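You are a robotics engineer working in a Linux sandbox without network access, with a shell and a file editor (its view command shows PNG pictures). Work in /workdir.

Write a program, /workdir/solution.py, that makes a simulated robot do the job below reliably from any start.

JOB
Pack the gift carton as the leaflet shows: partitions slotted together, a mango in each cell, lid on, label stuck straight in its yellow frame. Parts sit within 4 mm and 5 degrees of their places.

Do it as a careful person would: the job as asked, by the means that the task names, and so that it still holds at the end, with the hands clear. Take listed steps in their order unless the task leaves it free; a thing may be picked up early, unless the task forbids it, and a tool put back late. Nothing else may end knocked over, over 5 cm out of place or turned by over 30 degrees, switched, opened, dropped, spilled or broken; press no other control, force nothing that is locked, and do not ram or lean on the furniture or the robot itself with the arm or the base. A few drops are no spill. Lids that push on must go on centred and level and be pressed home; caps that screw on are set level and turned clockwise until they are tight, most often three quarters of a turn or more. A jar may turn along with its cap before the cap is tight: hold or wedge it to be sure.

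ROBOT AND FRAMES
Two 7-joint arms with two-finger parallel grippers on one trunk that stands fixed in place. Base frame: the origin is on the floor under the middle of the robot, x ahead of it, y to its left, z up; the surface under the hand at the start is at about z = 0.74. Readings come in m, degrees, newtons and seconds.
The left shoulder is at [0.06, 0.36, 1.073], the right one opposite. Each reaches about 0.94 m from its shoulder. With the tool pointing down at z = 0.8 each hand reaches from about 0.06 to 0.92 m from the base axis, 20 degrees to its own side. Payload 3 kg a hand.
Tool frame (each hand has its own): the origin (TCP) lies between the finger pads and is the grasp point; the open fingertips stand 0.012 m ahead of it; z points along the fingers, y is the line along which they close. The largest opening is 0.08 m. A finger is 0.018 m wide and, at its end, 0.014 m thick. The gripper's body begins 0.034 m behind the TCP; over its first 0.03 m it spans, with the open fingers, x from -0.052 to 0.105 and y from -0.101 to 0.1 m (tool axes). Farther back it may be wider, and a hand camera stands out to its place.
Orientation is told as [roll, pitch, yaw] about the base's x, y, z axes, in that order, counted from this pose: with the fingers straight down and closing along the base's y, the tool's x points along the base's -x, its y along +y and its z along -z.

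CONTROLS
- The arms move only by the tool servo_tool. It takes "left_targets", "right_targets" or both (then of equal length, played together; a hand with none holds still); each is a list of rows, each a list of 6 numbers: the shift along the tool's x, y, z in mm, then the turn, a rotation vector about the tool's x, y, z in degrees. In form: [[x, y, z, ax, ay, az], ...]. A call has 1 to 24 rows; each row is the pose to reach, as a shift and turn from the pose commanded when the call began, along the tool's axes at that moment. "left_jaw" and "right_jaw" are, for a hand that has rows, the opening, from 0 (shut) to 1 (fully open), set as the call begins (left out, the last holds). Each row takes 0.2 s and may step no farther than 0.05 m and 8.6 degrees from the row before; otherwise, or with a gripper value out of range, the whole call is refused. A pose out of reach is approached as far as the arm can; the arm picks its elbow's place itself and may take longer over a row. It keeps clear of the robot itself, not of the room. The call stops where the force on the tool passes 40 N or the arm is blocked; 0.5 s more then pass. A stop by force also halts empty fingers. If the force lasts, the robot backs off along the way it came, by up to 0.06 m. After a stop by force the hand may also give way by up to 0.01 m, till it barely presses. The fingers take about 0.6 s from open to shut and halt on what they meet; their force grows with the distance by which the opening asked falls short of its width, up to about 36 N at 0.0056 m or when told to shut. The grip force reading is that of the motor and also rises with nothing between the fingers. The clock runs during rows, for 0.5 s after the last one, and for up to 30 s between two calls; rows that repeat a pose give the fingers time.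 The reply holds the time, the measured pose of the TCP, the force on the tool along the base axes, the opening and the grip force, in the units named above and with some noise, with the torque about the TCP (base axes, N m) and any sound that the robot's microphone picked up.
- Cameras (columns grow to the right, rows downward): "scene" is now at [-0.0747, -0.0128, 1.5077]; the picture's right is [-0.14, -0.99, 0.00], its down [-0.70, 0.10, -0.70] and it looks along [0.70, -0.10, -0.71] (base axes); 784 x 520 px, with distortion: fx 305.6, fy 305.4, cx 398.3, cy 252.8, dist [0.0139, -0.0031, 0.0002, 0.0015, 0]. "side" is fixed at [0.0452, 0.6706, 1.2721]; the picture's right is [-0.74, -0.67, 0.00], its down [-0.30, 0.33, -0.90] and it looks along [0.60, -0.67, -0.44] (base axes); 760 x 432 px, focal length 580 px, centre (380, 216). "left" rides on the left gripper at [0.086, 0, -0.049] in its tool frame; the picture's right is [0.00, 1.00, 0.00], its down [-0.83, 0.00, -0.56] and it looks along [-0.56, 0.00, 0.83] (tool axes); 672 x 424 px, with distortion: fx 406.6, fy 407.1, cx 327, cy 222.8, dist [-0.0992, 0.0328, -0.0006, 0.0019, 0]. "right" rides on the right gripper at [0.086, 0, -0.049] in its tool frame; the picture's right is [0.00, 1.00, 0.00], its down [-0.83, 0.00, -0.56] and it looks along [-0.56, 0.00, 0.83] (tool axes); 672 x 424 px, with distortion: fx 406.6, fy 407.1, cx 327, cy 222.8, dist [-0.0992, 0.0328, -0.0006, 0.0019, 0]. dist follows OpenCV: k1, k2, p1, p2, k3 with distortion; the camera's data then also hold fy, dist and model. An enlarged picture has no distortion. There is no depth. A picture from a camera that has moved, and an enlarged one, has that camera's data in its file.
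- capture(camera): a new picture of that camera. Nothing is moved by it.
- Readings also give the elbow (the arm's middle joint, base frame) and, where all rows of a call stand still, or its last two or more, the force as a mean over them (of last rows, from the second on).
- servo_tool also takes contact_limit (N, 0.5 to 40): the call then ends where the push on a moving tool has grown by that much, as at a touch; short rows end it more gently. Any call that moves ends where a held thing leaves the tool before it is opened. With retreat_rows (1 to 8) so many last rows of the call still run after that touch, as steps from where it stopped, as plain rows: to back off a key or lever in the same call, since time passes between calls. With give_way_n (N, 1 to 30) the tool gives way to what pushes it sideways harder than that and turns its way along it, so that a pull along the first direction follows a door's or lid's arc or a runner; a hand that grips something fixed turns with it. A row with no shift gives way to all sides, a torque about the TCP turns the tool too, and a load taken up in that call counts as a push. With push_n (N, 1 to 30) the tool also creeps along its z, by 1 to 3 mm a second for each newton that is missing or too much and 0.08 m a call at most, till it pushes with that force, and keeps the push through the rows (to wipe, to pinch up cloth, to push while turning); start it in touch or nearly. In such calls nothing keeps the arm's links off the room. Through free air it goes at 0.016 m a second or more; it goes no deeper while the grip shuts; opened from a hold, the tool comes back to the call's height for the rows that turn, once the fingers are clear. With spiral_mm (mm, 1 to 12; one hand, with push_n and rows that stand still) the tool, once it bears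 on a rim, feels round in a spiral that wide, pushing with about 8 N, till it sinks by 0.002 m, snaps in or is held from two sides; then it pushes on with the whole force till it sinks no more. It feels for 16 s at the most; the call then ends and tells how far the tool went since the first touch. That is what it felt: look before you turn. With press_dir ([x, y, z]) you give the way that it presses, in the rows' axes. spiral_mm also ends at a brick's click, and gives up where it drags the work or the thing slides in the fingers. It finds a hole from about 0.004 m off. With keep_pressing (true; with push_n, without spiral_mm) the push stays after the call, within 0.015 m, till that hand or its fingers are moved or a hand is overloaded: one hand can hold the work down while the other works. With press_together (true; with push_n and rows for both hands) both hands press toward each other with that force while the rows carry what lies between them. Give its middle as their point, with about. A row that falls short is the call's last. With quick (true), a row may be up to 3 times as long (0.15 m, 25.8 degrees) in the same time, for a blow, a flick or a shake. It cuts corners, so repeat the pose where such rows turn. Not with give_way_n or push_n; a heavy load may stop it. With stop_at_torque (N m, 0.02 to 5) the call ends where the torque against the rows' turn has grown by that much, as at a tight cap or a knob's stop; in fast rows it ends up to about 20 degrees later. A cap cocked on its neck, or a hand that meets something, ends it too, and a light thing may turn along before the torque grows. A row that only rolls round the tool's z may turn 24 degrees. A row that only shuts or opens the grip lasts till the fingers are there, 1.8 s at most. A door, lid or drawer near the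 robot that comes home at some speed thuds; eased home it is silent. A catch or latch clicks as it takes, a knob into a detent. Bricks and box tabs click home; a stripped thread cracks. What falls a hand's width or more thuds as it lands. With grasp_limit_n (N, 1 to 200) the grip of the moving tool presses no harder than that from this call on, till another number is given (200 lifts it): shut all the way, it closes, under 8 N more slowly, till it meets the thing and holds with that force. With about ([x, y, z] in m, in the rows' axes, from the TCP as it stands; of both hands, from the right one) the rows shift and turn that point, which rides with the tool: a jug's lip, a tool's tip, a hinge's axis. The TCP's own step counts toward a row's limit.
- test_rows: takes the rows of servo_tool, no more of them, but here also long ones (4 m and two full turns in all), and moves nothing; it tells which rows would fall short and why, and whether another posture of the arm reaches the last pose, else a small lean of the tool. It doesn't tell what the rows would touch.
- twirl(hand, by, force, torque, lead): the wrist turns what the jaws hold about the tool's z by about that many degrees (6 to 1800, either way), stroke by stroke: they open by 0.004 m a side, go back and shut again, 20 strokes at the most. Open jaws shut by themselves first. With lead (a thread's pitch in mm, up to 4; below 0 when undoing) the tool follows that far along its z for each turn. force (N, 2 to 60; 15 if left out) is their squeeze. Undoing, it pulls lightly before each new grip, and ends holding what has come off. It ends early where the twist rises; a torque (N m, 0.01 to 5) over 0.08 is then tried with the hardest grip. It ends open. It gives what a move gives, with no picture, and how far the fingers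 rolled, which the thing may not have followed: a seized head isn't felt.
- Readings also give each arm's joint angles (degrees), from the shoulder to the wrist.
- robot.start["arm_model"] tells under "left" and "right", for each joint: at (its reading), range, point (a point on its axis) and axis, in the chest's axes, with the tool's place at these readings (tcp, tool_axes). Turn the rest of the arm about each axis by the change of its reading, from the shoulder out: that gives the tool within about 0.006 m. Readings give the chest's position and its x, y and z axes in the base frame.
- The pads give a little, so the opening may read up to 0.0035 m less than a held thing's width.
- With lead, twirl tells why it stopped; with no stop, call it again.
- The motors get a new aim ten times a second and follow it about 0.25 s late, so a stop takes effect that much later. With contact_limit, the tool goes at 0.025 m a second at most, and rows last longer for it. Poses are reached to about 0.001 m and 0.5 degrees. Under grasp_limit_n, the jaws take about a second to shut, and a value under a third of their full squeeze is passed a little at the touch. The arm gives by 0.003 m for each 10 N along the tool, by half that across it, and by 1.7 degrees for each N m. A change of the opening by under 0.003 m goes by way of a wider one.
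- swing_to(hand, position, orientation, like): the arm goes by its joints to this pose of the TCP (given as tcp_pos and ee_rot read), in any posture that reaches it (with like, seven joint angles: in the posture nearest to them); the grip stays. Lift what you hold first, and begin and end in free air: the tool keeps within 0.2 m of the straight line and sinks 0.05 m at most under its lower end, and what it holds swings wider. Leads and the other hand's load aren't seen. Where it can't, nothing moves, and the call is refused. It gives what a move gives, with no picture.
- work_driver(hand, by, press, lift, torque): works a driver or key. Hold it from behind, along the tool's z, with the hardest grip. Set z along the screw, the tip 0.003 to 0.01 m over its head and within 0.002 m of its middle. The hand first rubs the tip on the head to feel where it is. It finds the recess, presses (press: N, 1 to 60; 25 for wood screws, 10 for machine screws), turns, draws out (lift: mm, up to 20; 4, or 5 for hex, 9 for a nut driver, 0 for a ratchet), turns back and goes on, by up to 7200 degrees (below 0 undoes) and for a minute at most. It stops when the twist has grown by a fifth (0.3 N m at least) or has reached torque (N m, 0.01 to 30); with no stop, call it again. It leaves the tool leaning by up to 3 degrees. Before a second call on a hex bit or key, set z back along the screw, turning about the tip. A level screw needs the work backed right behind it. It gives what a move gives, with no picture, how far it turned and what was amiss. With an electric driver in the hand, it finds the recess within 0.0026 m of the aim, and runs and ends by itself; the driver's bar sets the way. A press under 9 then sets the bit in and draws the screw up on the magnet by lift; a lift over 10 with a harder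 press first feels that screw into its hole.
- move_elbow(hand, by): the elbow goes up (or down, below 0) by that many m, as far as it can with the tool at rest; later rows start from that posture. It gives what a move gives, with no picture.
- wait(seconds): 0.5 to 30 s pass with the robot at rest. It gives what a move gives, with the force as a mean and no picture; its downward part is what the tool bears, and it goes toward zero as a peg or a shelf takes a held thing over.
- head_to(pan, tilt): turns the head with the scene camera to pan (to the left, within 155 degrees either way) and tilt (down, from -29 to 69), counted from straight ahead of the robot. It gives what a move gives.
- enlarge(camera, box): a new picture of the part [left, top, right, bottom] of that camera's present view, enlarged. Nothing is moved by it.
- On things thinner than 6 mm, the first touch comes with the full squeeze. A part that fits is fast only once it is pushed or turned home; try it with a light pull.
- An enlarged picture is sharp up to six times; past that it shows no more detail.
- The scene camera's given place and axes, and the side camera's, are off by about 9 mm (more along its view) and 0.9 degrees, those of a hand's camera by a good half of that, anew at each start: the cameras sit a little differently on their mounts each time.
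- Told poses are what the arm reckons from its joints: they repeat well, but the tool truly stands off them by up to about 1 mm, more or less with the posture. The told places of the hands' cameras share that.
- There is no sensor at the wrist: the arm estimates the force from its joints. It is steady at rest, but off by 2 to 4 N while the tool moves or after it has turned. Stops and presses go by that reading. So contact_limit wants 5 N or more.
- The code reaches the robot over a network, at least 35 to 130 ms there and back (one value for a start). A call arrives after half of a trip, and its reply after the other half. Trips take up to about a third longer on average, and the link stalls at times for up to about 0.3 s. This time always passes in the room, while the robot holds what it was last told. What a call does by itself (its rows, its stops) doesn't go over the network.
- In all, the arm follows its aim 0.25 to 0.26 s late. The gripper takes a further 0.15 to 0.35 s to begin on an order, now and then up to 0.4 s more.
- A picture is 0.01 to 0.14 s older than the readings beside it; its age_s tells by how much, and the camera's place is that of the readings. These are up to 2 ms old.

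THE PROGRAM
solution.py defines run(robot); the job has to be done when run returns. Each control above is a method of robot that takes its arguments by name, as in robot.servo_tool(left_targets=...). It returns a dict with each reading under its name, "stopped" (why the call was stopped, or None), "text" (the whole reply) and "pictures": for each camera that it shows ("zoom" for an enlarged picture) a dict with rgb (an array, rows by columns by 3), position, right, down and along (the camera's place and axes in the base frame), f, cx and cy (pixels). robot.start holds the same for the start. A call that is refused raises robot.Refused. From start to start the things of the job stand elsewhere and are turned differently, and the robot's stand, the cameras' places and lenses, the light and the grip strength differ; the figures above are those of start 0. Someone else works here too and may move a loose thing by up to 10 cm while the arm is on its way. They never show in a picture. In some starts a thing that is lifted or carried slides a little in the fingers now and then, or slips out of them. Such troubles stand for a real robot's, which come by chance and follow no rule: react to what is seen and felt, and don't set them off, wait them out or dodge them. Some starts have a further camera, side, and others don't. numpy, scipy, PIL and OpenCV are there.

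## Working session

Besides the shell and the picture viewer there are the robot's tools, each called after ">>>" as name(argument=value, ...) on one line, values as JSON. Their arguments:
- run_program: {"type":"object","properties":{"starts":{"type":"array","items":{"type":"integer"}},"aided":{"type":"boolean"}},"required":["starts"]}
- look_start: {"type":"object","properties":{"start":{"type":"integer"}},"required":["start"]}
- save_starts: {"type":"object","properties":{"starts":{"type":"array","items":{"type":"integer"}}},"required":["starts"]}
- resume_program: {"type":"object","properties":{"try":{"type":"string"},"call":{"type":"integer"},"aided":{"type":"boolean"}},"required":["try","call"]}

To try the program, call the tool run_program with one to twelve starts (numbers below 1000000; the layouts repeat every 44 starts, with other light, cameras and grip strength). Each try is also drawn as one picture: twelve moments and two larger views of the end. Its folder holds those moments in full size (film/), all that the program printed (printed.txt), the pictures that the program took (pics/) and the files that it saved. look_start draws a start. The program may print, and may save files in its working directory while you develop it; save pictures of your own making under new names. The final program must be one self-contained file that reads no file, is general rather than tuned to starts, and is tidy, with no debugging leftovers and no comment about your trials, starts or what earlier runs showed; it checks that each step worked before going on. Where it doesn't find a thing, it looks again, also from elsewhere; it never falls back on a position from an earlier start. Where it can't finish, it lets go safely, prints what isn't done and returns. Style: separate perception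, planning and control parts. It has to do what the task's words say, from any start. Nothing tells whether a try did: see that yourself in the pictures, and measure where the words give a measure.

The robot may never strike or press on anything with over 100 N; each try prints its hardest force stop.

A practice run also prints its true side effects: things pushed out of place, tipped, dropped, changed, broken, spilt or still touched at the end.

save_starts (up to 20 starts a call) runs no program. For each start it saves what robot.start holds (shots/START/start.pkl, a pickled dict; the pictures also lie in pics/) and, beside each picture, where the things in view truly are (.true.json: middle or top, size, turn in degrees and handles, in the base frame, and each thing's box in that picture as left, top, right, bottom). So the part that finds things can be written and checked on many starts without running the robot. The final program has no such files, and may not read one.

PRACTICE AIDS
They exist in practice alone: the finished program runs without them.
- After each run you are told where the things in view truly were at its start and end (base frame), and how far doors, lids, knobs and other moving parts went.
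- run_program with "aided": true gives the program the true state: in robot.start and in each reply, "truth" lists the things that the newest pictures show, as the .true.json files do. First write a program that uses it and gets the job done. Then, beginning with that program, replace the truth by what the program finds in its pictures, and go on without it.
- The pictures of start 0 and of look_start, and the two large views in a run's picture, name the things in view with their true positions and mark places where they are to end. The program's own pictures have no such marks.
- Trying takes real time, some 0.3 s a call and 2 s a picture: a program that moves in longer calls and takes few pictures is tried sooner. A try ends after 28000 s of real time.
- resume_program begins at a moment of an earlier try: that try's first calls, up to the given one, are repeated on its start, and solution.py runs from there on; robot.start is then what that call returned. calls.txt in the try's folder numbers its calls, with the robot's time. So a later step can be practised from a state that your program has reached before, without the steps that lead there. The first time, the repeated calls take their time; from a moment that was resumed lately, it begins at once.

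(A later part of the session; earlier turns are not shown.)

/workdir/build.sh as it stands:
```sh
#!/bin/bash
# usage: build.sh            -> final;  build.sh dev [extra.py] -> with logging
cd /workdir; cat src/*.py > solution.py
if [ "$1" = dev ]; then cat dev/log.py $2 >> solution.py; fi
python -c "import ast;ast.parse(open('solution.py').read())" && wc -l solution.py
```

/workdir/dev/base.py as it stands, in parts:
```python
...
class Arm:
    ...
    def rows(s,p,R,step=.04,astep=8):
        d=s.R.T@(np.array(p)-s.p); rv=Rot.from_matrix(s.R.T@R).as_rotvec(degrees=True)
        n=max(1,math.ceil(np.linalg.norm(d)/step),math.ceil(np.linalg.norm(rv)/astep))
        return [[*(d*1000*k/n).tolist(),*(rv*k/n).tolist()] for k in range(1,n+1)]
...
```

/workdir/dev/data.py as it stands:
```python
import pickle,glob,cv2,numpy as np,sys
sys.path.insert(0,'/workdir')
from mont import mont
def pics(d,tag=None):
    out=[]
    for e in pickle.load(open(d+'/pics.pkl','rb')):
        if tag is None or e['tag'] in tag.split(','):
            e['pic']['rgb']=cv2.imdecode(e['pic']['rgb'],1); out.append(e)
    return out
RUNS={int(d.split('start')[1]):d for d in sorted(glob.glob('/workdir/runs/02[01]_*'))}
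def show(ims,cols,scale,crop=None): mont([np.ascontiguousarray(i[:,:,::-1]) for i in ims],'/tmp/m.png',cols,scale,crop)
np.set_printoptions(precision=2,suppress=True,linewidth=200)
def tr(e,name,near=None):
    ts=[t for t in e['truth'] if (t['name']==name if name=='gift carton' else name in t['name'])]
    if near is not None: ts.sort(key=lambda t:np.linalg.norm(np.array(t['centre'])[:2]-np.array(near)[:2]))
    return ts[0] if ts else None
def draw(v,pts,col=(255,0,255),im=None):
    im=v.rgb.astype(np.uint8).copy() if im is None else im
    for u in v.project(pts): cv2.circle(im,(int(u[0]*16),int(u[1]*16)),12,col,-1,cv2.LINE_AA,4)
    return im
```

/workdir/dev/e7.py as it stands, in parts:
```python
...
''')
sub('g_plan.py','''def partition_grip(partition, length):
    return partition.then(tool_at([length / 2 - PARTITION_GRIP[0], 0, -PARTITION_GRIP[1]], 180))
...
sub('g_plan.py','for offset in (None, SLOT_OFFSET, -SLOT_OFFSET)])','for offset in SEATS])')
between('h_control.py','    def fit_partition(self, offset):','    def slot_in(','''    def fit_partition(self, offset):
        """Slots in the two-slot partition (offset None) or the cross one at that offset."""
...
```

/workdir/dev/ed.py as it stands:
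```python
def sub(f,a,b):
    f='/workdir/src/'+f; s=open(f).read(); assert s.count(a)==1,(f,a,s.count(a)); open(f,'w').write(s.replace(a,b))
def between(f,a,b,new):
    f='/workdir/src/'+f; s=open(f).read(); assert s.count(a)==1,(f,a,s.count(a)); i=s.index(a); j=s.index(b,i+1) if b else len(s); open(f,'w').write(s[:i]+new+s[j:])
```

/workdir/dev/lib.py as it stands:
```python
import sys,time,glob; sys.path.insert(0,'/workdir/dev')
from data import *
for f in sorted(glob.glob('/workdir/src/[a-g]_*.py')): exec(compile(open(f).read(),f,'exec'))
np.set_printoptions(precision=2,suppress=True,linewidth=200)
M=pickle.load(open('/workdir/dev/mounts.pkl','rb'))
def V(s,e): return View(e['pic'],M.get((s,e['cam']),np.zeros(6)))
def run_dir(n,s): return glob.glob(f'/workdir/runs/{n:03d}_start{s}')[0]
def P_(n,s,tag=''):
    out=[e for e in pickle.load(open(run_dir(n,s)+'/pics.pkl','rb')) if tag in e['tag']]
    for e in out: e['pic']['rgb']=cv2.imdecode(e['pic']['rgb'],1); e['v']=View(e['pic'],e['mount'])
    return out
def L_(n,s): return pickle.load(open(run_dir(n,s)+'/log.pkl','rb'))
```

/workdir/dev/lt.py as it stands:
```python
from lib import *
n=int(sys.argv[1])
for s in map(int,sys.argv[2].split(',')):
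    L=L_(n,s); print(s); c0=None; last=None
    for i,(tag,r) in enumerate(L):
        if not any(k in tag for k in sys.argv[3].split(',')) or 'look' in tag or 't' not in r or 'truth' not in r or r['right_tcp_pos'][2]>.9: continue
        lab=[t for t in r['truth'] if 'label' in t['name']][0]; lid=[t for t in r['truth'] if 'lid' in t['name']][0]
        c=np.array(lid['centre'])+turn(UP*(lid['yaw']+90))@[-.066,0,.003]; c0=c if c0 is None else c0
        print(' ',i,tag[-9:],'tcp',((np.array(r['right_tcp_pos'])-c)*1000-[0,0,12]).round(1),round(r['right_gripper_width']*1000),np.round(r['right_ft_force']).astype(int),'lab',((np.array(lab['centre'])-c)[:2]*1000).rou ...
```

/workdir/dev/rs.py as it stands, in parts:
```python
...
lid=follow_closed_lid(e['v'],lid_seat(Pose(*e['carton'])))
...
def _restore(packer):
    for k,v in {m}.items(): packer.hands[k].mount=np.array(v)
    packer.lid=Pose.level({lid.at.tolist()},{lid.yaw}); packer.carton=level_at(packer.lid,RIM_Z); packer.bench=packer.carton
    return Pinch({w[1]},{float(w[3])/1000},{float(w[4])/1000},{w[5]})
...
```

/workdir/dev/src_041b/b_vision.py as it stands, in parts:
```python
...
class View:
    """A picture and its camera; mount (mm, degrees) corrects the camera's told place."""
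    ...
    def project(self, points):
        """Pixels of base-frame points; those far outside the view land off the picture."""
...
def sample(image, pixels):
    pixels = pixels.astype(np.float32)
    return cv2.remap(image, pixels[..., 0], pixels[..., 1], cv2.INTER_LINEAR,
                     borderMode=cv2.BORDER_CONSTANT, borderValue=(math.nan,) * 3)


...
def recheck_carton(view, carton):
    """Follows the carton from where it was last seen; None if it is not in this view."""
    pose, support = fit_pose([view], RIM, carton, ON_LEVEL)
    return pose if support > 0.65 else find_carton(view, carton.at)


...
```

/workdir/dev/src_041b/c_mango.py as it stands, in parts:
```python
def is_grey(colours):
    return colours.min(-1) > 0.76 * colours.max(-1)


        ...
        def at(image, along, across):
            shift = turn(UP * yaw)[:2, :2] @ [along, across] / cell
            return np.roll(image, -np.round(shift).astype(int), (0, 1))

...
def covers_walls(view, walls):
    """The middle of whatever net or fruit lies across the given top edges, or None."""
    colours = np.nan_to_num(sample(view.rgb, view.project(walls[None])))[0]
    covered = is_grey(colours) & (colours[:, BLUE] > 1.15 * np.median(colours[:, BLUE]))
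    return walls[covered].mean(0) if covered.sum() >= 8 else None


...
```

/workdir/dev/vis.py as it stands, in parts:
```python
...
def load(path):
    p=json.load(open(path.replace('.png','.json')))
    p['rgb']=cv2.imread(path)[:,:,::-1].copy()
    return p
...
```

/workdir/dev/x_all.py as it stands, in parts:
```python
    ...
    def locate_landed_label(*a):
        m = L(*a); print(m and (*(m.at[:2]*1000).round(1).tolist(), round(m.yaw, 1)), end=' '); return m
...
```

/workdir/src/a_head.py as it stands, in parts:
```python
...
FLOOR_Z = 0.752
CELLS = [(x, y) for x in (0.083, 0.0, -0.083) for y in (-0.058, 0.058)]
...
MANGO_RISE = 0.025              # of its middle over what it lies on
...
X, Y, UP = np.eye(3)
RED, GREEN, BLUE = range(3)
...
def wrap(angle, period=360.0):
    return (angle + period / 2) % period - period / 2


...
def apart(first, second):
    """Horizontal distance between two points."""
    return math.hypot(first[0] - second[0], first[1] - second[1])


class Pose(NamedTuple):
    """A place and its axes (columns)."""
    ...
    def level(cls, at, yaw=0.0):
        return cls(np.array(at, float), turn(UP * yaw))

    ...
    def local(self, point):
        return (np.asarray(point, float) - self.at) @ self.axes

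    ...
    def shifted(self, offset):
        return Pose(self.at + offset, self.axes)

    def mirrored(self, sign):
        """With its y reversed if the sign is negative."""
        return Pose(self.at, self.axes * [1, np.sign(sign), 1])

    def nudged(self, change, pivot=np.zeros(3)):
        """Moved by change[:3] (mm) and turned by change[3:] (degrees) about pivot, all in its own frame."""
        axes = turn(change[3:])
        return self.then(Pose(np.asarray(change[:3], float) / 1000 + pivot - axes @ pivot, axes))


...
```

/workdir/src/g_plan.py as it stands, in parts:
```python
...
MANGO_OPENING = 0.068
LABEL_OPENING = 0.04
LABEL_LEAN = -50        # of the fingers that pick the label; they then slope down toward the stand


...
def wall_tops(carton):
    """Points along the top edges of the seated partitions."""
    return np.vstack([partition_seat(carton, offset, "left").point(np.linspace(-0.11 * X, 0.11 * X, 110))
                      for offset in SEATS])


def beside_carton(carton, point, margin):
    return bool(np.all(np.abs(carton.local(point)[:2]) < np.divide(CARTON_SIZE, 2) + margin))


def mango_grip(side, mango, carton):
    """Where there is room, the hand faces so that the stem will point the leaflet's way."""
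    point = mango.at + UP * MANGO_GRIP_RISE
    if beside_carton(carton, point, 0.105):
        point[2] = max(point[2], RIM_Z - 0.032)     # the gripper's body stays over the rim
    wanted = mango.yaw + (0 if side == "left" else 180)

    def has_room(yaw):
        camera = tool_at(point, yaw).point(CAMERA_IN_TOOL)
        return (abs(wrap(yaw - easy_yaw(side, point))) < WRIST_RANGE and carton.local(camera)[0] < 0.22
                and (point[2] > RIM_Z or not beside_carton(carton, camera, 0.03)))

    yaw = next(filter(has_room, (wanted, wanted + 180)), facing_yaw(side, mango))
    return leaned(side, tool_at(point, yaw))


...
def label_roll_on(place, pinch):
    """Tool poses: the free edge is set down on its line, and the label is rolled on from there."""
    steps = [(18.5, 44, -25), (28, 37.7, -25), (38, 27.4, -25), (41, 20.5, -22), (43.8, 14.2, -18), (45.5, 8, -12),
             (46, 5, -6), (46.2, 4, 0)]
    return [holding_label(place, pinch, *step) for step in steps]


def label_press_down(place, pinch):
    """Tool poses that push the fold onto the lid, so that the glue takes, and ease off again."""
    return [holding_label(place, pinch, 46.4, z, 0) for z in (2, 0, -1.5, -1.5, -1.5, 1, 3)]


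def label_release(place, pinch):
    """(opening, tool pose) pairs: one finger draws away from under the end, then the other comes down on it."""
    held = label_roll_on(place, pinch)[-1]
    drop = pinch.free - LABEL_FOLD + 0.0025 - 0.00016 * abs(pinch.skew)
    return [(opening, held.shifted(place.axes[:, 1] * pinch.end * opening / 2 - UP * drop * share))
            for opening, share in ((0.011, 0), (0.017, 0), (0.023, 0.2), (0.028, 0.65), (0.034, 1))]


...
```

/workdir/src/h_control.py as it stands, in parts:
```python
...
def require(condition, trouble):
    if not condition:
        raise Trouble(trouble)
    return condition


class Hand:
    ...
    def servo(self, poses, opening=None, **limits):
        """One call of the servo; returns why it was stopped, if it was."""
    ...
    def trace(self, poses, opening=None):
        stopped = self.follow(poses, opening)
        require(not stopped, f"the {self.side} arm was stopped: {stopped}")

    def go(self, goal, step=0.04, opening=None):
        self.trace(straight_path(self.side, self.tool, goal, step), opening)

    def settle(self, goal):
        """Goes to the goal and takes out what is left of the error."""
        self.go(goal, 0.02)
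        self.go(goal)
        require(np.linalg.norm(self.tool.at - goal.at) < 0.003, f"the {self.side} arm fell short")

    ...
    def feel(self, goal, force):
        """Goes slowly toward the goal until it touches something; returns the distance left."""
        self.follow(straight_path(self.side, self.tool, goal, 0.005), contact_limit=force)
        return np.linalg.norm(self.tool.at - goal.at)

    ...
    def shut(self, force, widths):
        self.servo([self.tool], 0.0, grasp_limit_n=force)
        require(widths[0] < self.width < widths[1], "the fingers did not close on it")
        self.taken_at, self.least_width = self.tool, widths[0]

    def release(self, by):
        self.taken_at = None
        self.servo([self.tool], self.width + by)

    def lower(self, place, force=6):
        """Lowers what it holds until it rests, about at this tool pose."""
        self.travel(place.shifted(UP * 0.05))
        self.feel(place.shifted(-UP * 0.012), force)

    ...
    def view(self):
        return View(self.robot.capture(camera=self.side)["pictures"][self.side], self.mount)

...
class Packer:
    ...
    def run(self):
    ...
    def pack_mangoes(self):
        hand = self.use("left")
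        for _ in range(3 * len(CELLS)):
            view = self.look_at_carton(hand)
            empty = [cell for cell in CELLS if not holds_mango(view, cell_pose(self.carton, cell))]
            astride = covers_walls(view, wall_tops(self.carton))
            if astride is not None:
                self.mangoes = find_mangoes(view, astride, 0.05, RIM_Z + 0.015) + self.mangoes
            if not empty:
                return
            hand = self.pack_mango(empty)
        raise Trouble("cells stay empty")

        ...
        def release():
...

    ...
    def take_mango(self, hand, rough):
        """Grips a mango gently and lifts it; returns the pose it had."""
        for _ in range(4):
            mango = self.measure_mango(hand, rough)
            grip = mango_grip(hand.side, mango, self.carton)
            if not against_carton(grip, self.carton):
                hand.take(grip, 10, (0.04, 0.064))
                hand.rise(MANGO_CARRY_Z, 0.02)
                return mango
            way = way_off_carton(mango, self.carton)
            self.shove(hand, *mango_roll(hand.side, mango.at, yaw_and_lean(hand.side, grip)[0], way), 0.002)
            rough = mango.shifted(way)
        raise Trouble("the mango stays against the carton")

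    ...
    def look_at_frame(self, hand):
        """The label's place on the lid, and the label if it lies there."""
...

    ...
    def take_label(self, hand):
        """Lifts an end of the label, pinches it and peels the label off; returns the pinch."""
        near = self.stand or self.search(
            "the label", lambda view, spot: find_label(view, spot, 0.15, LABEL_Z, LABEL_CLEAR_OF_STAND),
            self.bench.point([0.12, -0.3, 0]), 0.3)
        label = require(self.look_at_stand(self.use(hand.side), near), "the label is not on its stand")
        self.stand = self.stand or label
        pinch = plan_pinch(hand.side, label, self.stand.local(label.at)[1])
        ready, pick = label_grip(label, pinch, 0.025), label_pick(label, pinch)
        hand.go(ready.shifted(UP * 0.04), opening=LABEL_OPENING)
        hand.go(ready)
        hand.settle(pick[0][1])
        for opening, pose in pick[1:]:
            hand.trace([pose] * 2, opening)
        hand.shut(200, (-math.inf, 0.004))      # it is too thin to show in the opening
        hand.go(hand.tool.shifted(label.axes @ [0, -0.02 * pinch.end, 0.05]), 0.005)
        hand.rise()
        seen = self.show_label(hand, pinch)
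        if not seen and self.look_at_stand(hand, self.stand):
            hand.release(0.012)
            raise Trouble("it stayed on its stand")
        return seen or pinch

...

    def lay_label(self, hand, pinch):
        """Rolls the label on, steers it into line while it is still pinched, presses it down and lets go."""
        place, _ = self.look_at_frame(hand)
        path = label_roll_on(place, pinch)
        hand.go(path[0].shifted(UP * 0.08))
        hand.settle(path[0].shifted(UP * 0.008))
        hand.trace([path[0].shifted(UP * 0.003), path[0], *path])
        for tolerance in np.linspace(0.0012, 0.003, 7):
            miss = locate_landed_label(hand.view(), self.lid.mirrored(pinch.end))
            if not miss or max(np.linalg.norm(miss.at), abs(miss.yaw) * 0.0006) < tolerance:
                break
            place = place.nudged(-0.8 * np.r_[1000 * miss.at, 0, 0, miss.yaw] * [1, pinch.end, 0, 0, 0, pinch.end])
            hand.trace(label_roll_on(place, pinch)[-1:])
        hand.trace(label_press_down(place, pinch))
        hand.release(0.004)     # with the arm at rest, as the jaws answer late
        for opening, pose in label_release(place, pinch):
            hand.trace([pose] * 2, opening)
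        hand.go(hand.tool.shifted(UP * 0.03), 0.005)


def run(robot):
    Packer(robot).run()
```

```bash
cd /workdir/dev; python lt.py 57 154,157,155,153 lay_label | grep -v -e settle -e '/go' | cut -c1-105
```

```text
154
  303 lay_label tcp [-6.6 11.  13. ] 0 [1 0 0] lab [ -2 -12] 0 26 t 5 0 lid [1 0 0] 0
  305 lay_label tcp [-5.7 10.  12.8] 0 [0 0 0] lab [ -2 -13] 0 26 t 5 -1 lid [3 0 0] 0
  307 lay_label tcp [-5.3 11.7 13. ] 0 [1 0 0] lab [ -1 -11] 0 26 t 6 0 lid [3 1 0] 0
  309 lay_label tcp [-4.6 12.4 12.3] 0 [2 1 0] lab [  0 -10] 0 25 t 4 0 lid [ 2 -1  0] 0
  310 l/release tcp [-4.9 11.9 12.5] 5 [ 1  0 -1] lab [  4 -10] 0 26 t 4 10 lid [3 0 0] 0
  311 lay_label tcp [-4.9 16.4 13.4] 11 [1 1 0] lab [ 3 -6] 0 30 t 20 10 lid [3 1 0] 0
  312 lay_label tcp [-4.8 18.8 13.2] 17 [ 1 -1  0] lab [ 3 -4] 0 27 t 23 10 lid [3 1 0] 0
  313 lay_label tcp [-4.7 23.  10.7] 23 [2 0 0] lab [2 0] 0 15 t 13 10 lid [3 1 0] 0
  314 lay_label tcp [-4.5 24.2  6.8] 28 [1 0 1] lab [2 1] 0 1 t 0 10 lid [3 1 0] 0
  315 lay_label tcp [-4.8 28.   3.4] 34 [1 0 0] lab [2 1] 0 1 t 0 10 lid [3 1 0] 0
157
  297 lay_label tcp [-0.5  9.3 12.1] 0 [0 1 1] lab [ -2 -14] 0 27 t 7 0 lid [0 1 0] 0
  299 lay_label tcp [ 0.1  9.2 11.7] 0 [ 4 -1 -2] lab [ -1 -14] 0 27 t 7 1 lid [0 1 0] 0
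  301 lay_label tcp [-0.3 12.3 13. ] 0 [3 2 0] lab [  0 -11] 0 28 t 9 3 lid [-1  2  0] 0
  303 lay_label tcp [ 0.1 12.  10.2] 0 [3 3 0] lab [  0 -11] 0 25 t 3 3 lid [-1  1  0] 0
  304 l/release tcp [ 0.1 12.1 10.2] 5 [3 2 0] lab [  0 -10] 0 25 t 3 3 lid [-1  1  0] 0
  305 lay_label tcp [-0.1 17.2 12.3] 11 [ 3  1 -2] lab [ 0 -6] 0 27 t 14 3 lid [-1  2  0] 0
  306 lay_label tcp [ 0.2 19.8 12.1] 17 [ 3  2 -1] lab [ 0 -3] 0 26 t 24 3 lid [-1  2  0] 0
  307 lay_label tcp [-0.5 22.7 10.2] 23 [ 1  2 -2] lab [0 0] 0 13 t 8 3 lid [-1  2  0] 0
  308 lay_label tcp [-0.1 25.6  5. ] 28 [0 2 1] lab [0 1] 0 1 t 1 3 lid [-1  2  0] 0
  309 lay_label tcp [-0.8 28.3  1.5] 34 [1 2 0] lab [0 1] 0 1 t 1 3 lid [-1  2  0] 0
155
  560 lay_label tcp [-4.  10.   7.8] 0 [ 3 -3  1] lab [  0 -14] 0 26 t 3 0 lid [0 0 0] 0
  562 lay_label tcp [-4.6 10.3  8. ] 0 [ 4 -4  3] lab [  0 -13] 0 26 t 3 0 lid [0 2 0] 0
  564 lay_label tcp [-4.4 11.1  8.6] 0 [ 3 -4  0] lab [ -1 -13] 0 26 t 5 -1 lid [1 3 0] 0
  566 lay_label tcp [-4.7 11.1  6.4] 0 [ 2 -2  2] lab [ -1 -13] 0 24 t 0 -1 lid [2 3 0] 0
  567 l/release tcp [-4.7 11.9  6.6] 5 [ 2 -1  2] lab [ -1 -11] 0 29 t 13 -1 lid [2 2 0] 0
  568 lay_label tcp [-4.6 18.1  7.9] 11 [ 2 -4  0] lab [-1 -4] 0 29 t 15 -3 lid [1 2 0] 0
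  569 lay_label tcp [-3.9 20.   8.6] 17 [ 2 -4  1] lab [-1 -3] 0 27 t 16 -3 lid [1 2 0] 0
  570 lay_label tcp [-4.3 23.2  6.5] 23 [ 2 -3  3] lab [-1  0] 0 18 t 12 -3 lid [1 2 0] 0
  571 lay_label tcp [-3.9 25.7  4.7] 28 [ 3 -4  4] lab [0 2] 0 2 t 1 -3 lid [1 2 0] 0
  572 lay_label tcp [-4.5 29.1  2. ] 34 [ 2 -2  2] lab [0 2] 0 1 t 0 -3 lid [1 2 0] 0
153
  366 lay_label tcp [-3.4 10.  13. ] 0 [-2  0 -2] lab [ -2 -13] 0 27 t 8 0 lid [1 0 0] 0
  368 lay_label tcp [-2.8  9.9 11.7] 0 [-4  0 -3] lab [ -1 -13] 0 27 t 7 0 lid [2 0 1] 0
  370 lay_label tcp [-2.4 10.9 11.6] 0 [-1  1 -2] lab [ -1 -12] 0 26 t 5 1 lid [2 0 0] 0
  371 l/release tcp [-2.4 10.9 11.7] 5 [-1  1 -2] lab [ -2 -11] 0 31 t 20 -2 lid [2 0 0] 0
  372 lay_label tcp [-2.  14.6 12.9] 11 [-2  0  0] lab [-2 -9] 0 30 t 22 -2 lid [1 1 0] 0
  373 lay_label tcp [-1.4 17.6 12.9] 17 [-1  0  0] lab [-2 -5] 0 25 t 23 -2 lid [1 1 0] 0
  374 lay_label tcp [-2.2 21.4 10.3] 23 [0 0 0] lab [-1 -2] 0 1 t 1 -2 lid [1 1 0] 0
  375 lay_label tcp [-1.9 22.7  6.3] 28 [-1  2  0] lab [-1 -2] 0 1 t 1 -2 lid [1 1 0] 0
  376 lay_label tcp [-2.1 26.9  3.3] 34 [ 0  0 -2] lab [-1 -2] 0 1 t 1 -2 lid [1 1 0] 0
```

```bash
cd /workdir/dev; cat > r_cyc.py <<'E'
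def _lab(packer):
    r=packer.robot.log[-1][1]; lab=[t for t in r['truth'] if 'label' in t['name']][0]; lid=[t for t in r['truth'] if 'lid' in t['name']][0]
    return np.r_[(np.array(lab['centre'])-lid['centre']+[.066,0,0])[:2]*1000, lab['yaw']-lid['yaw'], lab['foot_top_z'][1]*1000-813, r['right_grasp_force']].round().astype(int)
def _main(packer):
    pinch=_restore(packer); hand=packer.hands['right']; out={0:[],5:[],1.5:[]}
    for k in range(36):
        lim=list(out)[k%3]
        hand.servo([hand.tool]*2,0.0,grasp_limit_n=200)
        if lim: hand.servo([hand.tool]*4,0.0,grasp_limit_n=lim)
        a=_lab(packer); hand.release(0.004); hand.servo([hand.tool]*2); b=_lab(packer)
        out[lim].append(','.join(map(str,(b-a)[:4])))
        if k<3 or k>32: print(lim,a,b,hand.width)
    for lim in out: print(lim,*out[lim])
E
python rs.py 57 154 r_cyc.py
```

```text
1977 solution.py
[(299, 'k_at_frame/look/view'), (304, 'label/lay_label/view'), (306, 'label/lay_label/view'), (308, 'label/lay_label/view')]
```

>>> resume_program(try="057_start154", call=309, aided=true)

```text
start 154: the program ran to its end; ended at 628 s after 132 calls; force stops 0; side effects: carton label is still touched; picture: runs/058_start154/film.png
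truly, at the start (base frame, m): two-slot partition middle [0.695, 0.155, 0.774], turned 0.0 degrees; one-slot partition middle [0.695, 0.19, 0.774], turned 0.0 degrees; one-slot partition middle [0.695, 0.225, 0.774], turned 0.0 degrees; gift mango middle [0.585, 0.295, 0.773], turned 2.0 degrees; gift mango middle [0.586, 0.394, 0.773], turned 175.0 degrees; gift mango middle [0.7, 0.302, 0.772], turned -4.0 degrees; gift mango middle [0.703, 0.385, 0.773], turned 1.0 degrees; gift mango middle [0.821, 0.304, 0.773], turned -178.0 degrees; gift mango middle [0.82, 0.385, 0.773], turned -4.0 degrees; carton lid middle [0.59, -0.33, 0.774], turned 135.0 degrees; class label middle [0.847, -0.31, 0.808], turned -90.0 degrees; gift carton middle [0.695, -0.01, 0.779], turned -90.0 degrees; gift carton board middle [0.695, -0.01, 0.774], turned -90.0 degrees; folded orange t-shirt middle [0.694, 0.607, 0.769], turned -89.0 degrees; folded orange t-shirt middle [0.688, 0.613, 0.75], turned -91.0 degrees
truly, at the end (base frame, m): two-slot partition middle [0.695, -0.009, 0.778], turned -1.0 degrees; one-slot partition middle [0.737, -0.01, 0.778], turned -91.0 degrees; one-slot partition middle [0.654, -0.009, 0.778], turned -91.0 degrees; gift mango middle [0.778, -0.067, 0.777], turned -89.0 degrees; gift mango middle [0.779, 0.048, 0.777], turned -91.0 degrees; gift mango middle [0.695, 0.049, 0.776], turned -90.0 degrees; gift mango middle [0.694, -0.069, 0.777], turned -92.0 degrees; gift mango middle [0.613, 0.05, 0.777], turned -91.0 degrees; gift mango middle [0.611, -0.069, 0.777], turned -92.0 degrees; carton lid middle [0.696, -0.007, 0.81], turned -91.0 degrees; class label middle [0.631, -0.02, 0.83], turned -90.0 degrees; gift carton middle [0.695,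 -0.009, 0.779], turned -91.0 degrees; gift carton board middle [0.695, -0.01, 0.774], turned -90.0 degrees; gift carton leaflet middle [0.985, -0.01, 0.873], turned -90.0 degrees; folded orange t-shirt middle [0.694, 0.607, 0.769], turned -89.0 degrees; folded orange t-shirt middle [0.688, 0.613, 0.75], turned -91.0 degrees
0 [  0 -10   0  25  25] [  0 -10   0  25   0] 0.0049
5 [  0 -10   0  26  25] [  0 -10   0  35   0] 0.0042
1.5 [  0 -11   0  34  25] [ -1 -10   0  34   0] 0.0049
0 [  1 -12   0  34  24] [  1 -10   0  34   0] 0.0049
5 [  1 -12   0  34  25] [  1 -13   1  35  16] 0.0004
1.5 [  1 -14   0  34  25] [  1 -13   1  35   0] 0.0049
0 0,0,0,0 -1,0,-3,1 0,1,0,0 0,1,0,0 0,1,-1,0 0,1,0,0 0,1,0,0 0,1,0,0 -1,0,0,0 0,1,0,0 0,1,0,0 0,2,0,0
5 0,0,0,9 1,1,0,0 0,1,0,1 -1,1,-2,0 0,1,0,0 0,1,0,0 -1,0,-3,0 0,2,0,0 0,1,0,0 0,1,0,0 1,1,0,0 0,-1,1,1
1.5 -1,1,0,0 1,0,0,0 -1,0,-3,0 0,1,-1,0 0,1,0,0 0,1,0,0 0,2,-1,0 0,0,0,0 -1,1,0,0 -1,1,0,0 0,2,0,0 0,1,1,1
```

```bash
cd /workdir/dev; python - <<'E'
from lib import *
L=L_(57,160); k=0
for i,(tag,r) in enumerate(L):
    if 'take_mango/take' in tag and 't' in r and i>200 and k<9:
        k+=1; m=[t for t in r['truth'] if 'mango' in t['name'] and t['centre'][1]>.1]
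        print(i,tag[-16:],r['left_tcp_pos'],r['left_ee_rot'],r['left_gripper_width'],r['left_ft_force'],(r['stopped'] or '')[:60],[(t['centre'],t['yaw']) for t in m][:1],r['left_joint angles'])
E
```

```text
208 ke_mango/take/go [0.7724, 0.2846, 0.8273] [0.3, -0.2, -3.0] 0.0681 [4.1, -2.4, 2.5]  [([0.771, 0.204, 0.773], -178.0)] [4.3, 46.8, 2.3, 85.1, -2.6, 47.9, 4.5]
209 _mango/take/feel [0.7728, 0.2838, 0.7809] [-0.3, -0.1, -2.5] 0.0681 [-0.6, 0.4, 0.3]  [([0.771, 0.204, 0.773], -178.0)] [4.2, 52.0, 2.3, 83.3, -2.3, 44.7, 4.7]
210 ke_mango/take/go [0.7719, 0.2838, 0.781] [0.3, 0.3, -2.5] 0.0681 [-0.4, 0.0, 0.3]  [([0.771, 0.204, 0.773], -178.0)] [4.6, 52.0, 2.0, 83.1, -2.6, 45.2, 5.1]
211 _mango/take/shut [0.7721, 0.2841, 0.7812] [0.4, 0.3, -2.5] 0.054 [-0.2, 0.4, 0.1]  [([0.771, 0.204, 0.773], -178.0)] [4.6, 52.0, 1.9, 83.1, -2.7, 45.2, 5.2]
226 ke_mango/take/go [0.5604, -0.1685, 0.8256] [0.1, -0.1, -91.3] 0.0684 [-1.2, -0.3, 0.5]  [([0.771, 0.204, 0.773], -178.0)] [30.9, 51.4, 20.6, 80.5, -20.5, 51.6, -34.2]
227 _mango/take/feel [0.5607, -0.1679, 0.822] [-0.1, -0.1, -91.3] 0.0684 [1.5, 1.1, 1.2] stopped in row 3 (left hand): the force on the tool changed  [([0.771, 0.204, 0.773], -178.0)] [30.8, 51.8, 20.6, 80.4, -20.5, 51.4, -34.3]
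244 ke_mango/take/go [0.5609, -0.1669, 0.826] [-0.2, 0.0, -89.1] 0.0681 [2.5, 0.1, -1.4]  [([0.771, 0.204, 0.773], -178.0)] [38.0, 49.7, 10.9, 80.9, -10.6, 50.5, -37.1]
245 _mango/take/feel [0.5615, -0.1667, 0.8218] [-0.3, 0.0, -89.1] 0.0678 [-0.5, 1.1, 2.3] stopped in row 3 (left hand): the force on the tool changed  [([0.771, 0.204, 0.773], -178.0)] [37.9, 50.2, 11.0, 80.7, -10.6, 50.4, -37.2]
264 ke_mango/take/go [0.5605, -0.1616, 0.8346] [0.3, -0.2, -89.8] 0.0678 [-0.9, -0.9, 0.7]  [([0.771, 0.204, 0.773], -178.0)] [37.5, 47.8, 11.0, 83.2, -10.9, 49.7, -37.8]
```

```bash
cd /workdir/dev; python - <<'E'
from ed import *
between('g_plan.py','def label_press_down','def label_release','')
between('h_control.py','    def lay_label(self, hand, pinch):','def run(robot):','''    def lay_label(self, hand, pinch):
        """Rolls the label on and lets go, once it stays in line with the fingers loosened."""
        place, _ = self.look_at_frame(hand)
        path = label_roll_on(place, pinch)
        hand.go(path[0].shifted(UP * 0.08))
        hand.settle(path[0].shifted(UP * 0.008))
        hand.trace([path[0].shifted(UP * 0.003), path[0], *path])
        for attempt in range(4):
            if attempt:
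                hand.shut(200, LABEL_WIDTHS)
            place = self.steer_label(hand, place, pinch)
            pinch = self.press_fold(hand, place, pinch)
            hand.loosen(0.005)
            if lies_within(locate_landed_label(hand.view(), self.lid.mirrored(pinch.end)), 0.002 + 0.0004 * attempt):
                break
        for opening, pose in label_release(place, pinch):
            hand.trace([pose] * 2, opening)
        hand.go(hand.tool.shifted(UP * 0.03), 0.005)

    def steer_label(self, hand, place, pinch):
        """Slides the pinched label into line; returns the place that the hand has come to aim at."""
        for tolerance in np.linspace(0.0012, 0.0024, 6):
            miss = locate_landed_label(hand.view(), self.lid.mirrored(pinch.end))
            if not miss or lies_within(miss, tolerance):
                break
            place = steered(place, miss, pinch)
            hand.trace(label_roll_on(place, pinch)[-1:])
        return place

    def press_fold(self, hand, place, pinch):
        """Pushes the label's fold onto the lid, so that the glue takes; returns the pinch as that shows it."""
        held = label_roll_on(place, pinch)[-1]
        hand.feel(held.shifted(-UP * 0.016), 6)
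        return pinch._replace(free=pinch.free + min(0.0, hand.tool.at[2] - held.at[2] + 0.004))


''')
sub('h_control.py','''hand.shut(200, (-math.inf, 0.004))      # it is too thin to show in the opening''','hand.shut(200, LABEL_WIDTHS)')
sub('h_control.py','''    def lower(self, place, force=6):''','''    def loosen(self, opening):
        """Opens shut fingers a little with the arm at rest, and waits till they have answered."""
        self.taken_at = None
        for more in (0.0, 0.001, 0.002):
            if self.width < opening / 2:
                self.servo([self.tool], opening + more)

    def lower(self, place, force=6):''')
sub('g_plan.py','''LABEL_OPENING = 0.04
''','''LABEL_OPENING = 0.04
LABEL_WIDTHS = (-math.inf, 0.004)   # it is too thin to show in the opening
''')
sub('g_plan.py','''def label_release(place, pinch):''','''def lies_within(miss, tolerance):
    """Whether the label was seen that near its place; a degree counts as 0.7 mm."""
    return bool(miss) and max(np.linalg.norm(miss.at), abs(miss.yaw) * 0.0007) < tolerance


def steered(place, miss, pinch):
    """The place to aim at so that most of the miss is made up for."""
    return place.nudged(-0.8 * np.r_[1000 * miss.at, 0, 0, miss.yaw] * [1, pinch.end, 0, 0, 0, pinch.end])


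def label_release(place, pinch):''')
E
cat ../src/c_mango.py; python - <<'E'
from lib import *
P=[e for e in P_(57,160,'pack_mangoes/look_at_carton')]
ims=[]
for e in P[4:8]:
    c=recheck_carton(e['v'],Pose(*e['carton'])); a=covers_walls(e['v'],wall_tops(c)); print(e['call'],a)
    ims.append(draw(e['v'],np.array([a]) if a is not None else c.at[None]))
show(ims[:2],2,1.0)
E
```

```text
def is_grey(colours):
    return colours.min(-1) > 0.76 * colours.max(-1)


def is_orange(colours):
    red, green, blue = np.moveaxis(colours, -1, 0)
    return (green - blue > 0.33 * red) & (green < 0.96 * red) & (red > 50)


def find_mangoes(view, near, radius, z=BOARD_Z + MANGO_RISE):
    """Rough poses of the mangoes within radius: a white net with an orange tip beside it."""
    cell = 0.002
    origin = Pose.level(at_height(near, z))
    top = np.nan_to_num(view.overhead(view.rgb, origin, (radius + 0.06,) * 2, cell / 2))
    palest = top.min(-1) + 1
    filled = ndimage.grey_closing(palest, 9)
    white = is_grey(top) & (palest > 0.62 * ndimage.maximum_filter(palest, 61))
    fruit = is_orange(top)
    net, holes, tip = (ndimage.uniform_filter(image.astype(np.float32), size)[::2, ::2] for image, size in
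                       ((white, 41), (palest < 0.8 * filled, 31), (fruit, 11)))
    net = ndimage.gaussian_filter(net, 3) * np.clip(holes / 0.1, 0, 1)
    body = ndimage.uniform_filter(ndimage.grey_closing(white | fruit, 7).astype(np.float32), 7)[::2, ::2]
    yaws = np.arange(0, 180, 10)
    scores = []
    for yaw in yaws:
        def at(image, along, across):
            shift = turn(UP * yaw)[:2, :2] @ [along, across] / cell
            return np.roll(image, -np.round(shift).astype(int), (0, 1))

        tips = [np.maximum(at(tip, side * 0.037, 0), at(tip, side * 0.045, 0)) for side in (1, -1)]
        inside = np.mean([at(body, x, y) for x in (-0.018, 0.018) for y in (-0.018, 0.018)], 0)
        beside = np.mean([at(body, x, y) for x in (-0.018, 0.018) for y in (-0.038, 0.038)], 0)
        scores.append(net * (0.7 * np.maximum(*tips) + 0.3 * np.minimum(*tips)) * inside * (1 - beside))
    scores = ndimage.uniform_filter(np.array(scores), 3, mode="wrap")
    best = scores.max(0)
    found = []
    for row, column in np.argwhere((best > 0.3) & (best == ndimage.maximum_filter(best, 37))):
        offset = np.array([row - len(best) // 2, column - len(best) // 2, 0]) * cell
        if np.linalg.norm(offset) <= radius:
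            found.append(Pose.level(origin.point(offset), yaws[np.argmax(scores[:, row, column])]))
    return found


def outline_mango(view, rough):
    """Centroid of a mango seen from about above, x toward its fat stem end; None if no whole outline shows."""
    cell = 0.0005
    angles = np.radians(np.arange(0, 360, 5))
    rays = np.stack([np.cos(angles), np.sin(angles), 0 * angles], 1)
    radii = 1 / np.linalg.norm(rays[:, :2] / MANGO_SIZE * 2, axis=1)
    pose = rough
    for reach in (0.014, 0.009, 0.007):
        top = view.overhead(view.red, pose, (0.07, 0.05), cell)
        unseen = np.isnan(top)
        top = np.where(unseen, np.nan, np.log(ndimage.grey_closing(np.nan_to_num(top), 9) + 20))
        steps = np.arange(-reach, reach, cell)
        strip = rays[:, None, :2] * (radii[:, None] + steps)[..., None] / cell + np.array(top.shape) // 2
        drop = -ndimage.gaussian_filter1d(np.nan_to_num(np.gradient(sample(top, strip[..., ::-1]), axis=1)), 1.5)
        edge = smoothest_path(np.minimum(drop, 0.1), 0.006)
        border = rays * (radii + steps[edge])[:, None]
        moments = cv2.moments(border[:, :2].astype(np.float32) * 1000)
        middle = np.array([moments["m10"], moments["m01"], 0]) / moments["m00"]
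        yaw = math.degrees(math.atan2(2 * moments["mu11"], moments["mu20"] - moments["mu02"])) / 2
        pose = pose.nudged([*middle, 0, 0, yaw])
    size = np.ptp(border[:, :2], axis=0) / MANGO_SIZE
    if np.mean(drop[np.arange(len(edge)), edge] > 0.015) < 0.7 or not np.all(np.abs(size - 1.05) < 0.2):
        return None
    return pose if moments["nu30"] < 0 else pose.nudged([0, 0, 0, 0, 0, 180])


def smoothest_path(gain, cost):
    """For each row of a closed ring, the column that gains most less cost for each step aside."""
    columns = np.arange(gain.shape[1])
    aside = cost * np.abs(columns[:, None] - columns)
    total, sources = np.zeros(len(columns)), []
    for row in np.tile(gain, (3, 1)):
        sources.append(np.argmax(total - aside, 1))
        total = row + np.max(total - aside, 1)
    path = [np.argmax(total)]
    for source in sources[:0:-1]:
        path.append(source[path[-1]])
    return np.array(path[::-1][len(gain):2 * len(gain)])


def cross_sights(views, points):
    """Where two views' lines of sight through their points cross, and by how much they miss."""
    ways = [unit(point - view.camera.at) for view, point in zip(views, points)]
    lengths = np.linalg.lstsq(np.transpose([ways[0], -ways[1]]), points[1] - points[0], rcond=None)[0]
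    first, second = (point + length * way for point, length, way in zip(points, lengths, ways))
    return (first + second) / 2, np.linalg.norm(first - second)


def place_mango(views, outlines):
    """The mango's pose from its outlines in two views, the second from above; None if they disagree."""
    crossing, miss = cross_sights(views, [outline.at for outline in outlines])
    height = crossing[2] - OUTLINE_RISE
    if miss > 0.005 or not TABLE_Z + 0.01 < height < RIM_Z + 0.04:
        return None
    lying = min(TABLE_Z + MANGO_RISE, BOARD_Z + MANGO_RISE, key=lambda z: abs(z - height))
    height = lying if height < lying + 0.008 else height
    askew, above = outlines
    return Pose.level(at_height(views[1].on_level(above.at, height + OUTLINE_RISE), height),
                      above.yaw + wrap(askew.yaw - above.yaw, 180) / 2)


def holds_mango(view, cell):
    """Whether a net shows at the top of a cell."""
    top = view.overhead(view.rgb, cell.shifted(UP * (0.8 * MANGO_RISE)), (0.022, 0.016), 0.001)
    return is_grey(np.nan_to_num(top)).mean() > 0.5


def rolled_aside(view, cell):
    """How far along the cell's x the net of its mango lies from the middle."""
    step, half = 0.001, (0.04, 0.052)
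    top = np.nan_to_num(view.overhead(view.rgb, cell.shifted(UP * MANGO_RISE / 3), half, step))
    white = np.pad(is_grey(top) & (top[..., BLUE] > 0.45 * np.percentile(top[..., BLUE], 90)), 8)
    net = ndimage.binary_opening(ndimage.binary_closing(white, iterations=4), iterations=5)[8:-8, 8:-8]
    return np.nonzero(net)[0].mean() * step - half[0] if net.any() else 0.0


def covers_walls(view, walls):
    """The middle of whatever net or fruit lies across the given top edges, or None."""
    colours = np.nan_to_num(sample(view.rgb, view.project(walls[None])))[0]
    covered = is_grey(colours) & (colours[:, BLUE] > 1.15 * np.median(colours[:, BLUE]))
    return walls[covered].mean(0) if covered.sum() >= 8 else None


def is_bare(view, spot, half):
    """Whether nothing lies on the patch of table round spot."""
    top = view.overhead(cv2.blur(np.log(view.rgb + 20), (3, 3)), spot, half, 0.002)
    steps = [np.abs(np.diff(top, axis=axis)).max(-1) for axis in (0, 1)]
    return all(np.mean(step < 0.1) > 0.99 for step in steps)
202 [ 0.58 -0.16  0.8 ]
221 [ 0.59 -0.15  0.8 ]
233 [ 0.58 -0.15  0.8 ]
239 [ 0.58 -0.16  0.8 ]
```

View /tmp/m.png

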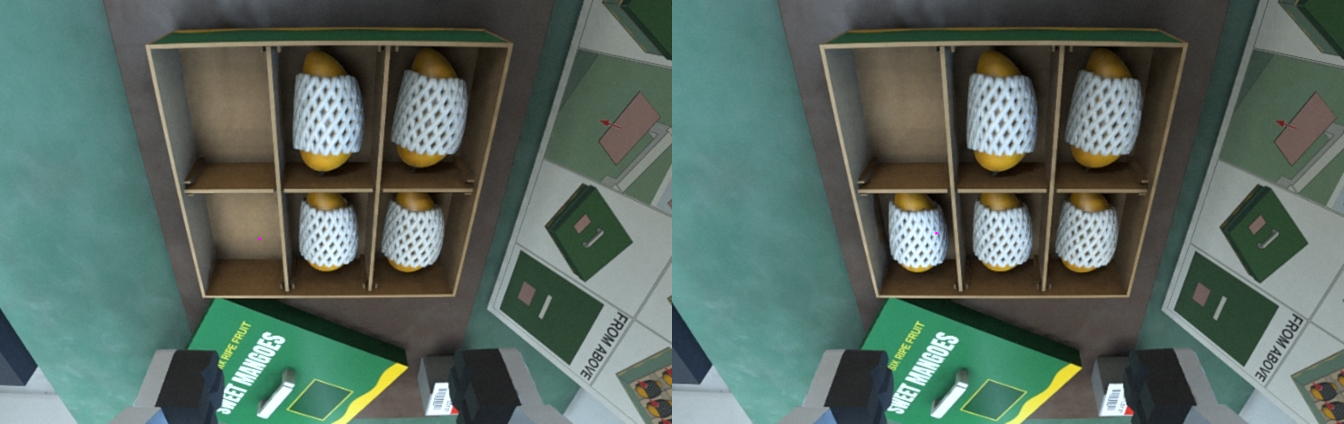

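```bash
cd /workdir/dev; cat > t30.py <<'E'
from lib import *
from multiprocessing import Pool
def job(d):
    n,s=int(d.split('/')[-1][:3]),int(d.split('start')[-1]); out=[]
    try: P=[e for e in pickle.load(open(d+'/pics.pkl','rb')) if ('pack_mangoes/look_at_carton' in e['tag'] or 'centre_mangoes/look_at_carton' in e['tag'])]
    except Exception: return out
    for e in P:
        e['pic']['rgb']=cv2.imdecode(e['pic']['rgb'],1); v=View(e['pic'],e['mount'])
        if e.get('carton') is None: continue
        c=recheck_carton(v,Pose(*e['carton']))
        if not c: continue
        ms=[t for t in e['truth'] if 'mango' in t['name'] and beside_carton(c,t['centre'],0)]
        nparts=sum('partition' in t['name'] and beside_carton(c,t['centre'],0) for t in e['truth'])
        if nparts<3: continue
        col=np.nan_to_num(sample(v.rgb,v.project(wall_tops(c)[None])))[0]
        out.append(dict(n=n,s=s,call=e['call'],col=col,high=max([t['centre'][2] for t in ms],default=0),tag=e['tag'],c=tuple(c),ms=ms))
    return out
if __name__=='__main__':
    R=sum(Pool(8).map(job,[d for d in sorted(glob.glob('/workdir/runs/*')) if os.path.exists(d+'/pics.pkl')]),[])
    pickle.dump(R,open('/tmp/walls.pkl','wb')); print(len(R),len({r['s'] for r in R}))
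E
sed -i '1a import os' t30.py; python t30.py; python - <<'E'
from lib import *
R=pickle.load(open('/tmp/walls.pkl','rb'))
def stats(col):
    old=(is_grey(col)&(col[:,2]>1.15*np.median(col[:,2]))).sum(); q=(col[:,2]+5)/(col[:,0]+5); q/=np.median(q)
    return old,np.sort(q)[-8].round(2),(is_grey(col)&(q>1.25)).sum()
for r in R:
    o=stats(r['col'])
    if r['high']>.783 or o[0]>=4 or o[1]>1.2: print(r['n'],r['s'],r['call'],r['high'],*o,end=' | ')
print(np.percentile([stats(r['col'])[1] for r in R if r['high']<.783],[50,90,99,100]))
E
```

```text
465 40
40 56 275 0.777 6 1.15 0 | 40 67 191 0.777 10 1.12 0 | 40 67 219 0.777 4 1.1 0 | 40 76 175 0.788 0 1.04 0 | 40 76 195 0.788 0 1.05 0 | 40 76 214 0.788 0 1.04 0 | 40 76 231 0.788 0 1.04 0 | 40 76 251 0.788 0 1.06 0 | 40 76 253 0.788 0 1.07 0 | 40 76 274 0.786 0 1.05 0 | 40 76 286 0.785 0 1.05 0 | 41 57 257 0.794 5 1.2 6 | 41 57 284 0.794 5 1.2 6 | 57 160 92 0 26 1.06 0 | 57 160 116 0.777 12 1.09 0 | 57 160 157 0.777 12 1.09 0 | 57 160 183 0.777 41 1.05 0 | 57 160 202 0.777 33 1.05 0 | 57 160 221 0.777 50 1.06 0 | 57 160 233 0.777 33 1.05 0 | 57 160 239 0.777 33 1.06 0 | 57 160 251 0.777 69 1.05 0 | 57 160 259 0.777 40 1.05 0 | 57 160 271 0.777 45 1.05 0 | 57 160 277 0.777 47 1.05 0 | 57 160 289 0.777 54 1.06 0 | 57 160 297 0.777 35 1.06 0 | 57 160 309 0.777 50 1.05 0 | 57 160 321 0.777 22 1.05 0 | 57 160 329 0.777 33 1.06 0 | [1.06 1.09 1.12 1.15]
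```

```bash
cd /workdir/dev; python - <<'E'
from ed import *
sub('c_mango.py','''    covered = is_grey(colours) & (colours[:, BLUE] > 1.15 * np.median(colours[:, BLUE]))
    return walls[covered].mean(0) if covered.sum() >= 8 else None''','''    blueness = (colours[:, BLUE] + 5) / (colours[:, RED] + 5)
    covered = is_grey(colours) & (blueness > 1.22 * np.median(blueness))
    return walls[covered].mean(0) if covered.sum() >= 5 else None''')
sub('c_mango.py','"""The middle of whatever net or fruit lies across the given top edges, or None."""','"""The middle of whatever net lies across the given top edges, or None."""')
sub('h_control.py','            if astride is not None:\n','            if astride is not None and self.setbacks < 6:     # later on, the sighting is doubted\n')
sub('h_control.py','''            grip = mango_grip(hand.side, mango, self.carton)
            if not against''','''            require(not lies_in_cell(mango, self.carton), "that mango is packed already")
            grip = mango_grip(hand.side, mango, self.carton)
            if not against''')
sub('g_plan.py','''def mango_grip(side, mango, carton):''','''def lies_in_cell(mango, carton):
    return beside_carton(carton, mango.at, -0.01) and mango.at[2] < FLOOR_Z + MANGO_RISE + 0.008


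def mango_grip(side, mango, carton):''')
from lib import *
R=pickle.load(open('/tmp/walls.pkl','rb'))
def cnt(col): q=(col[:,2]+5)/(col[:,0]+5); return (is_grey(col)&(q>1.22*np.median(q))).sum()
print([(r['n'],r['s'],r['high'],cnt(r['col'])) for r in R if cnt(r['col'])>1])
E
cat > t31.py <<'E'
from lib import *
n=int(sys.argv[1]); rows=[]
def cart(r,last):
    t=[t for t in r['truth'] if t['name']=='two-slot partition']
    return Pose.level(t[0]['centre'],wrap(t[0]['yaw'],180)) if t else last
def off(c,t):
    p=c.local(t['centre'])[:2]; cell=min(CELLS,key=lambda k:np.hypot(*(p-k))); return cell,((p-cell)*1000).round().astype(int),round(wrap(t['yaw']-c.yaw+90,180))
for s in map(int,sys.argv[2].split(',')):
    L=L_(n,s); c=None; fin=[r for t,r in L if 'truth' in r and 'close_lid' in t] or [[r for t,r in L if 'truth' in r][-1]]
    for i,(tag,r) in enumerate(L):
        if tag.endswith('pack_mango/release'):
            pre=L[i-1][1]; side='left' if pre['left_tcp_pos'][2]<.85 else 'right'; p=np.array(pre[side+'_tcp_pos']); c=cart(r,c)
            near=lambda r:min([t for t in r['truth'] if 'mango' in t['name']],key=lambda t:apart(t['centre'],p))
            a=near(pre); post=[x for t,x in L[i+1:i+4] if 'truth' in x][-1]; b=off(cart(post,c),near(post)); e=off(cart(fin[0],c),near(fin[0])); rot=pre[side+'_ee_rot']
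            rows.append((s,i,side[0],b[0],'lean',round(rot[0]),round(rot[1]),'held',*off(c,a)[1:],'t',a['tilt'],'z',a['centre'][2],'stem',round(a['yaw']),'-> ',*b[1:],'end',*e[1:]))
for r in rows:
    if np.hypot(*r[-2])>3.5 or abs(r[-1])>4 or np.hypot(*r[-5])>3.5 or len(sys.argv)>3: print(*r)
A=np.array([[*r[8],r[9],*r[-5],r[-4],*r[-2],r[-1]] for r in rows]); print(len(rows),A.mean(0),A.std(0))
E
python t31.py 57 153,154,155,156,157,158,159,160,161,162
```

```text
[(41, 57, 0.794, np.int64(6)), (41, 57, 0.794, np.int64(7))]
153 135 r (0.083, -0.058) lean 0 0 held [-1 -4] 2 t 46 z 0.806 stem -88 ->  [ 6 -8] -6 end [ 0 -8] -5
153 177 r (0.083, 0.058) lean -4 -2 held [0 0] 0 t 27 z 0.814 stem -90 ->  [11 -1] -2 end [ 4 -3] -2
153 281 l (-0.083, 0.058) lean 0 0 held [ 0 -2] -1 t 40 z 0.808 stem -91 ->  [ 5 -8] -16 end [ 4 -8] -16
155 296 r (0.083, -0.058) lean 0 0 held [ 0 -4] -1 t 17 z 0.815 stem -89 ->  [ 0 -4] -1 end [ 0 -4] -1
156 135 r (0.083, -0.058) lean -3 -1 held [2 0] 1 t 18 z 0.817 stem -89 ->  [11  4] 1 end [4 3] -1
156 238 l (-0.083, 0.058) lean 0 0 held [1 1] -2 t 19 z 0.814 stem -92 ->  [8 1] 0 end [2 1] -1
158 172 r (0.083, 0.058) lean -4 -2 held [1 1] 1 t 20 z 0.819 stem -89 ->  [11  6] 0 end [6 7] -3
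159 145 l (0.083, 0.058) lean 0 0 held [0 2] -2 t 16 z 0.814 stem -92 ->  [7 4] -1 end [1 1] -2
159 164 l (0.0, -0.058) lean 0 0 held [1 1] -2 t 16 z 0.809 stem -92 ->  [8 2] -1 end [2 0] -3
161 130 r (0.083, -0.058) lean -2 -1 held [-1  1] 1 t 18 z 0.817 stem -89 ->  [7 4] 2 end [2 5] 0
162 281 l (-0.083, 0.058) lean 0 0 held [-1  0] -1 t 19 z 0.813 stem -91 ->  [-2 -4] -1 end [-2 -4] -1
59 [ 0.05 -0.1  -0.46  1.2  -0.36 -0.88  0.31 -0.49 -1.03] [0.83 1.2  1.24 3.2  2.35 2.42 1.49 2.34 2.36]
```

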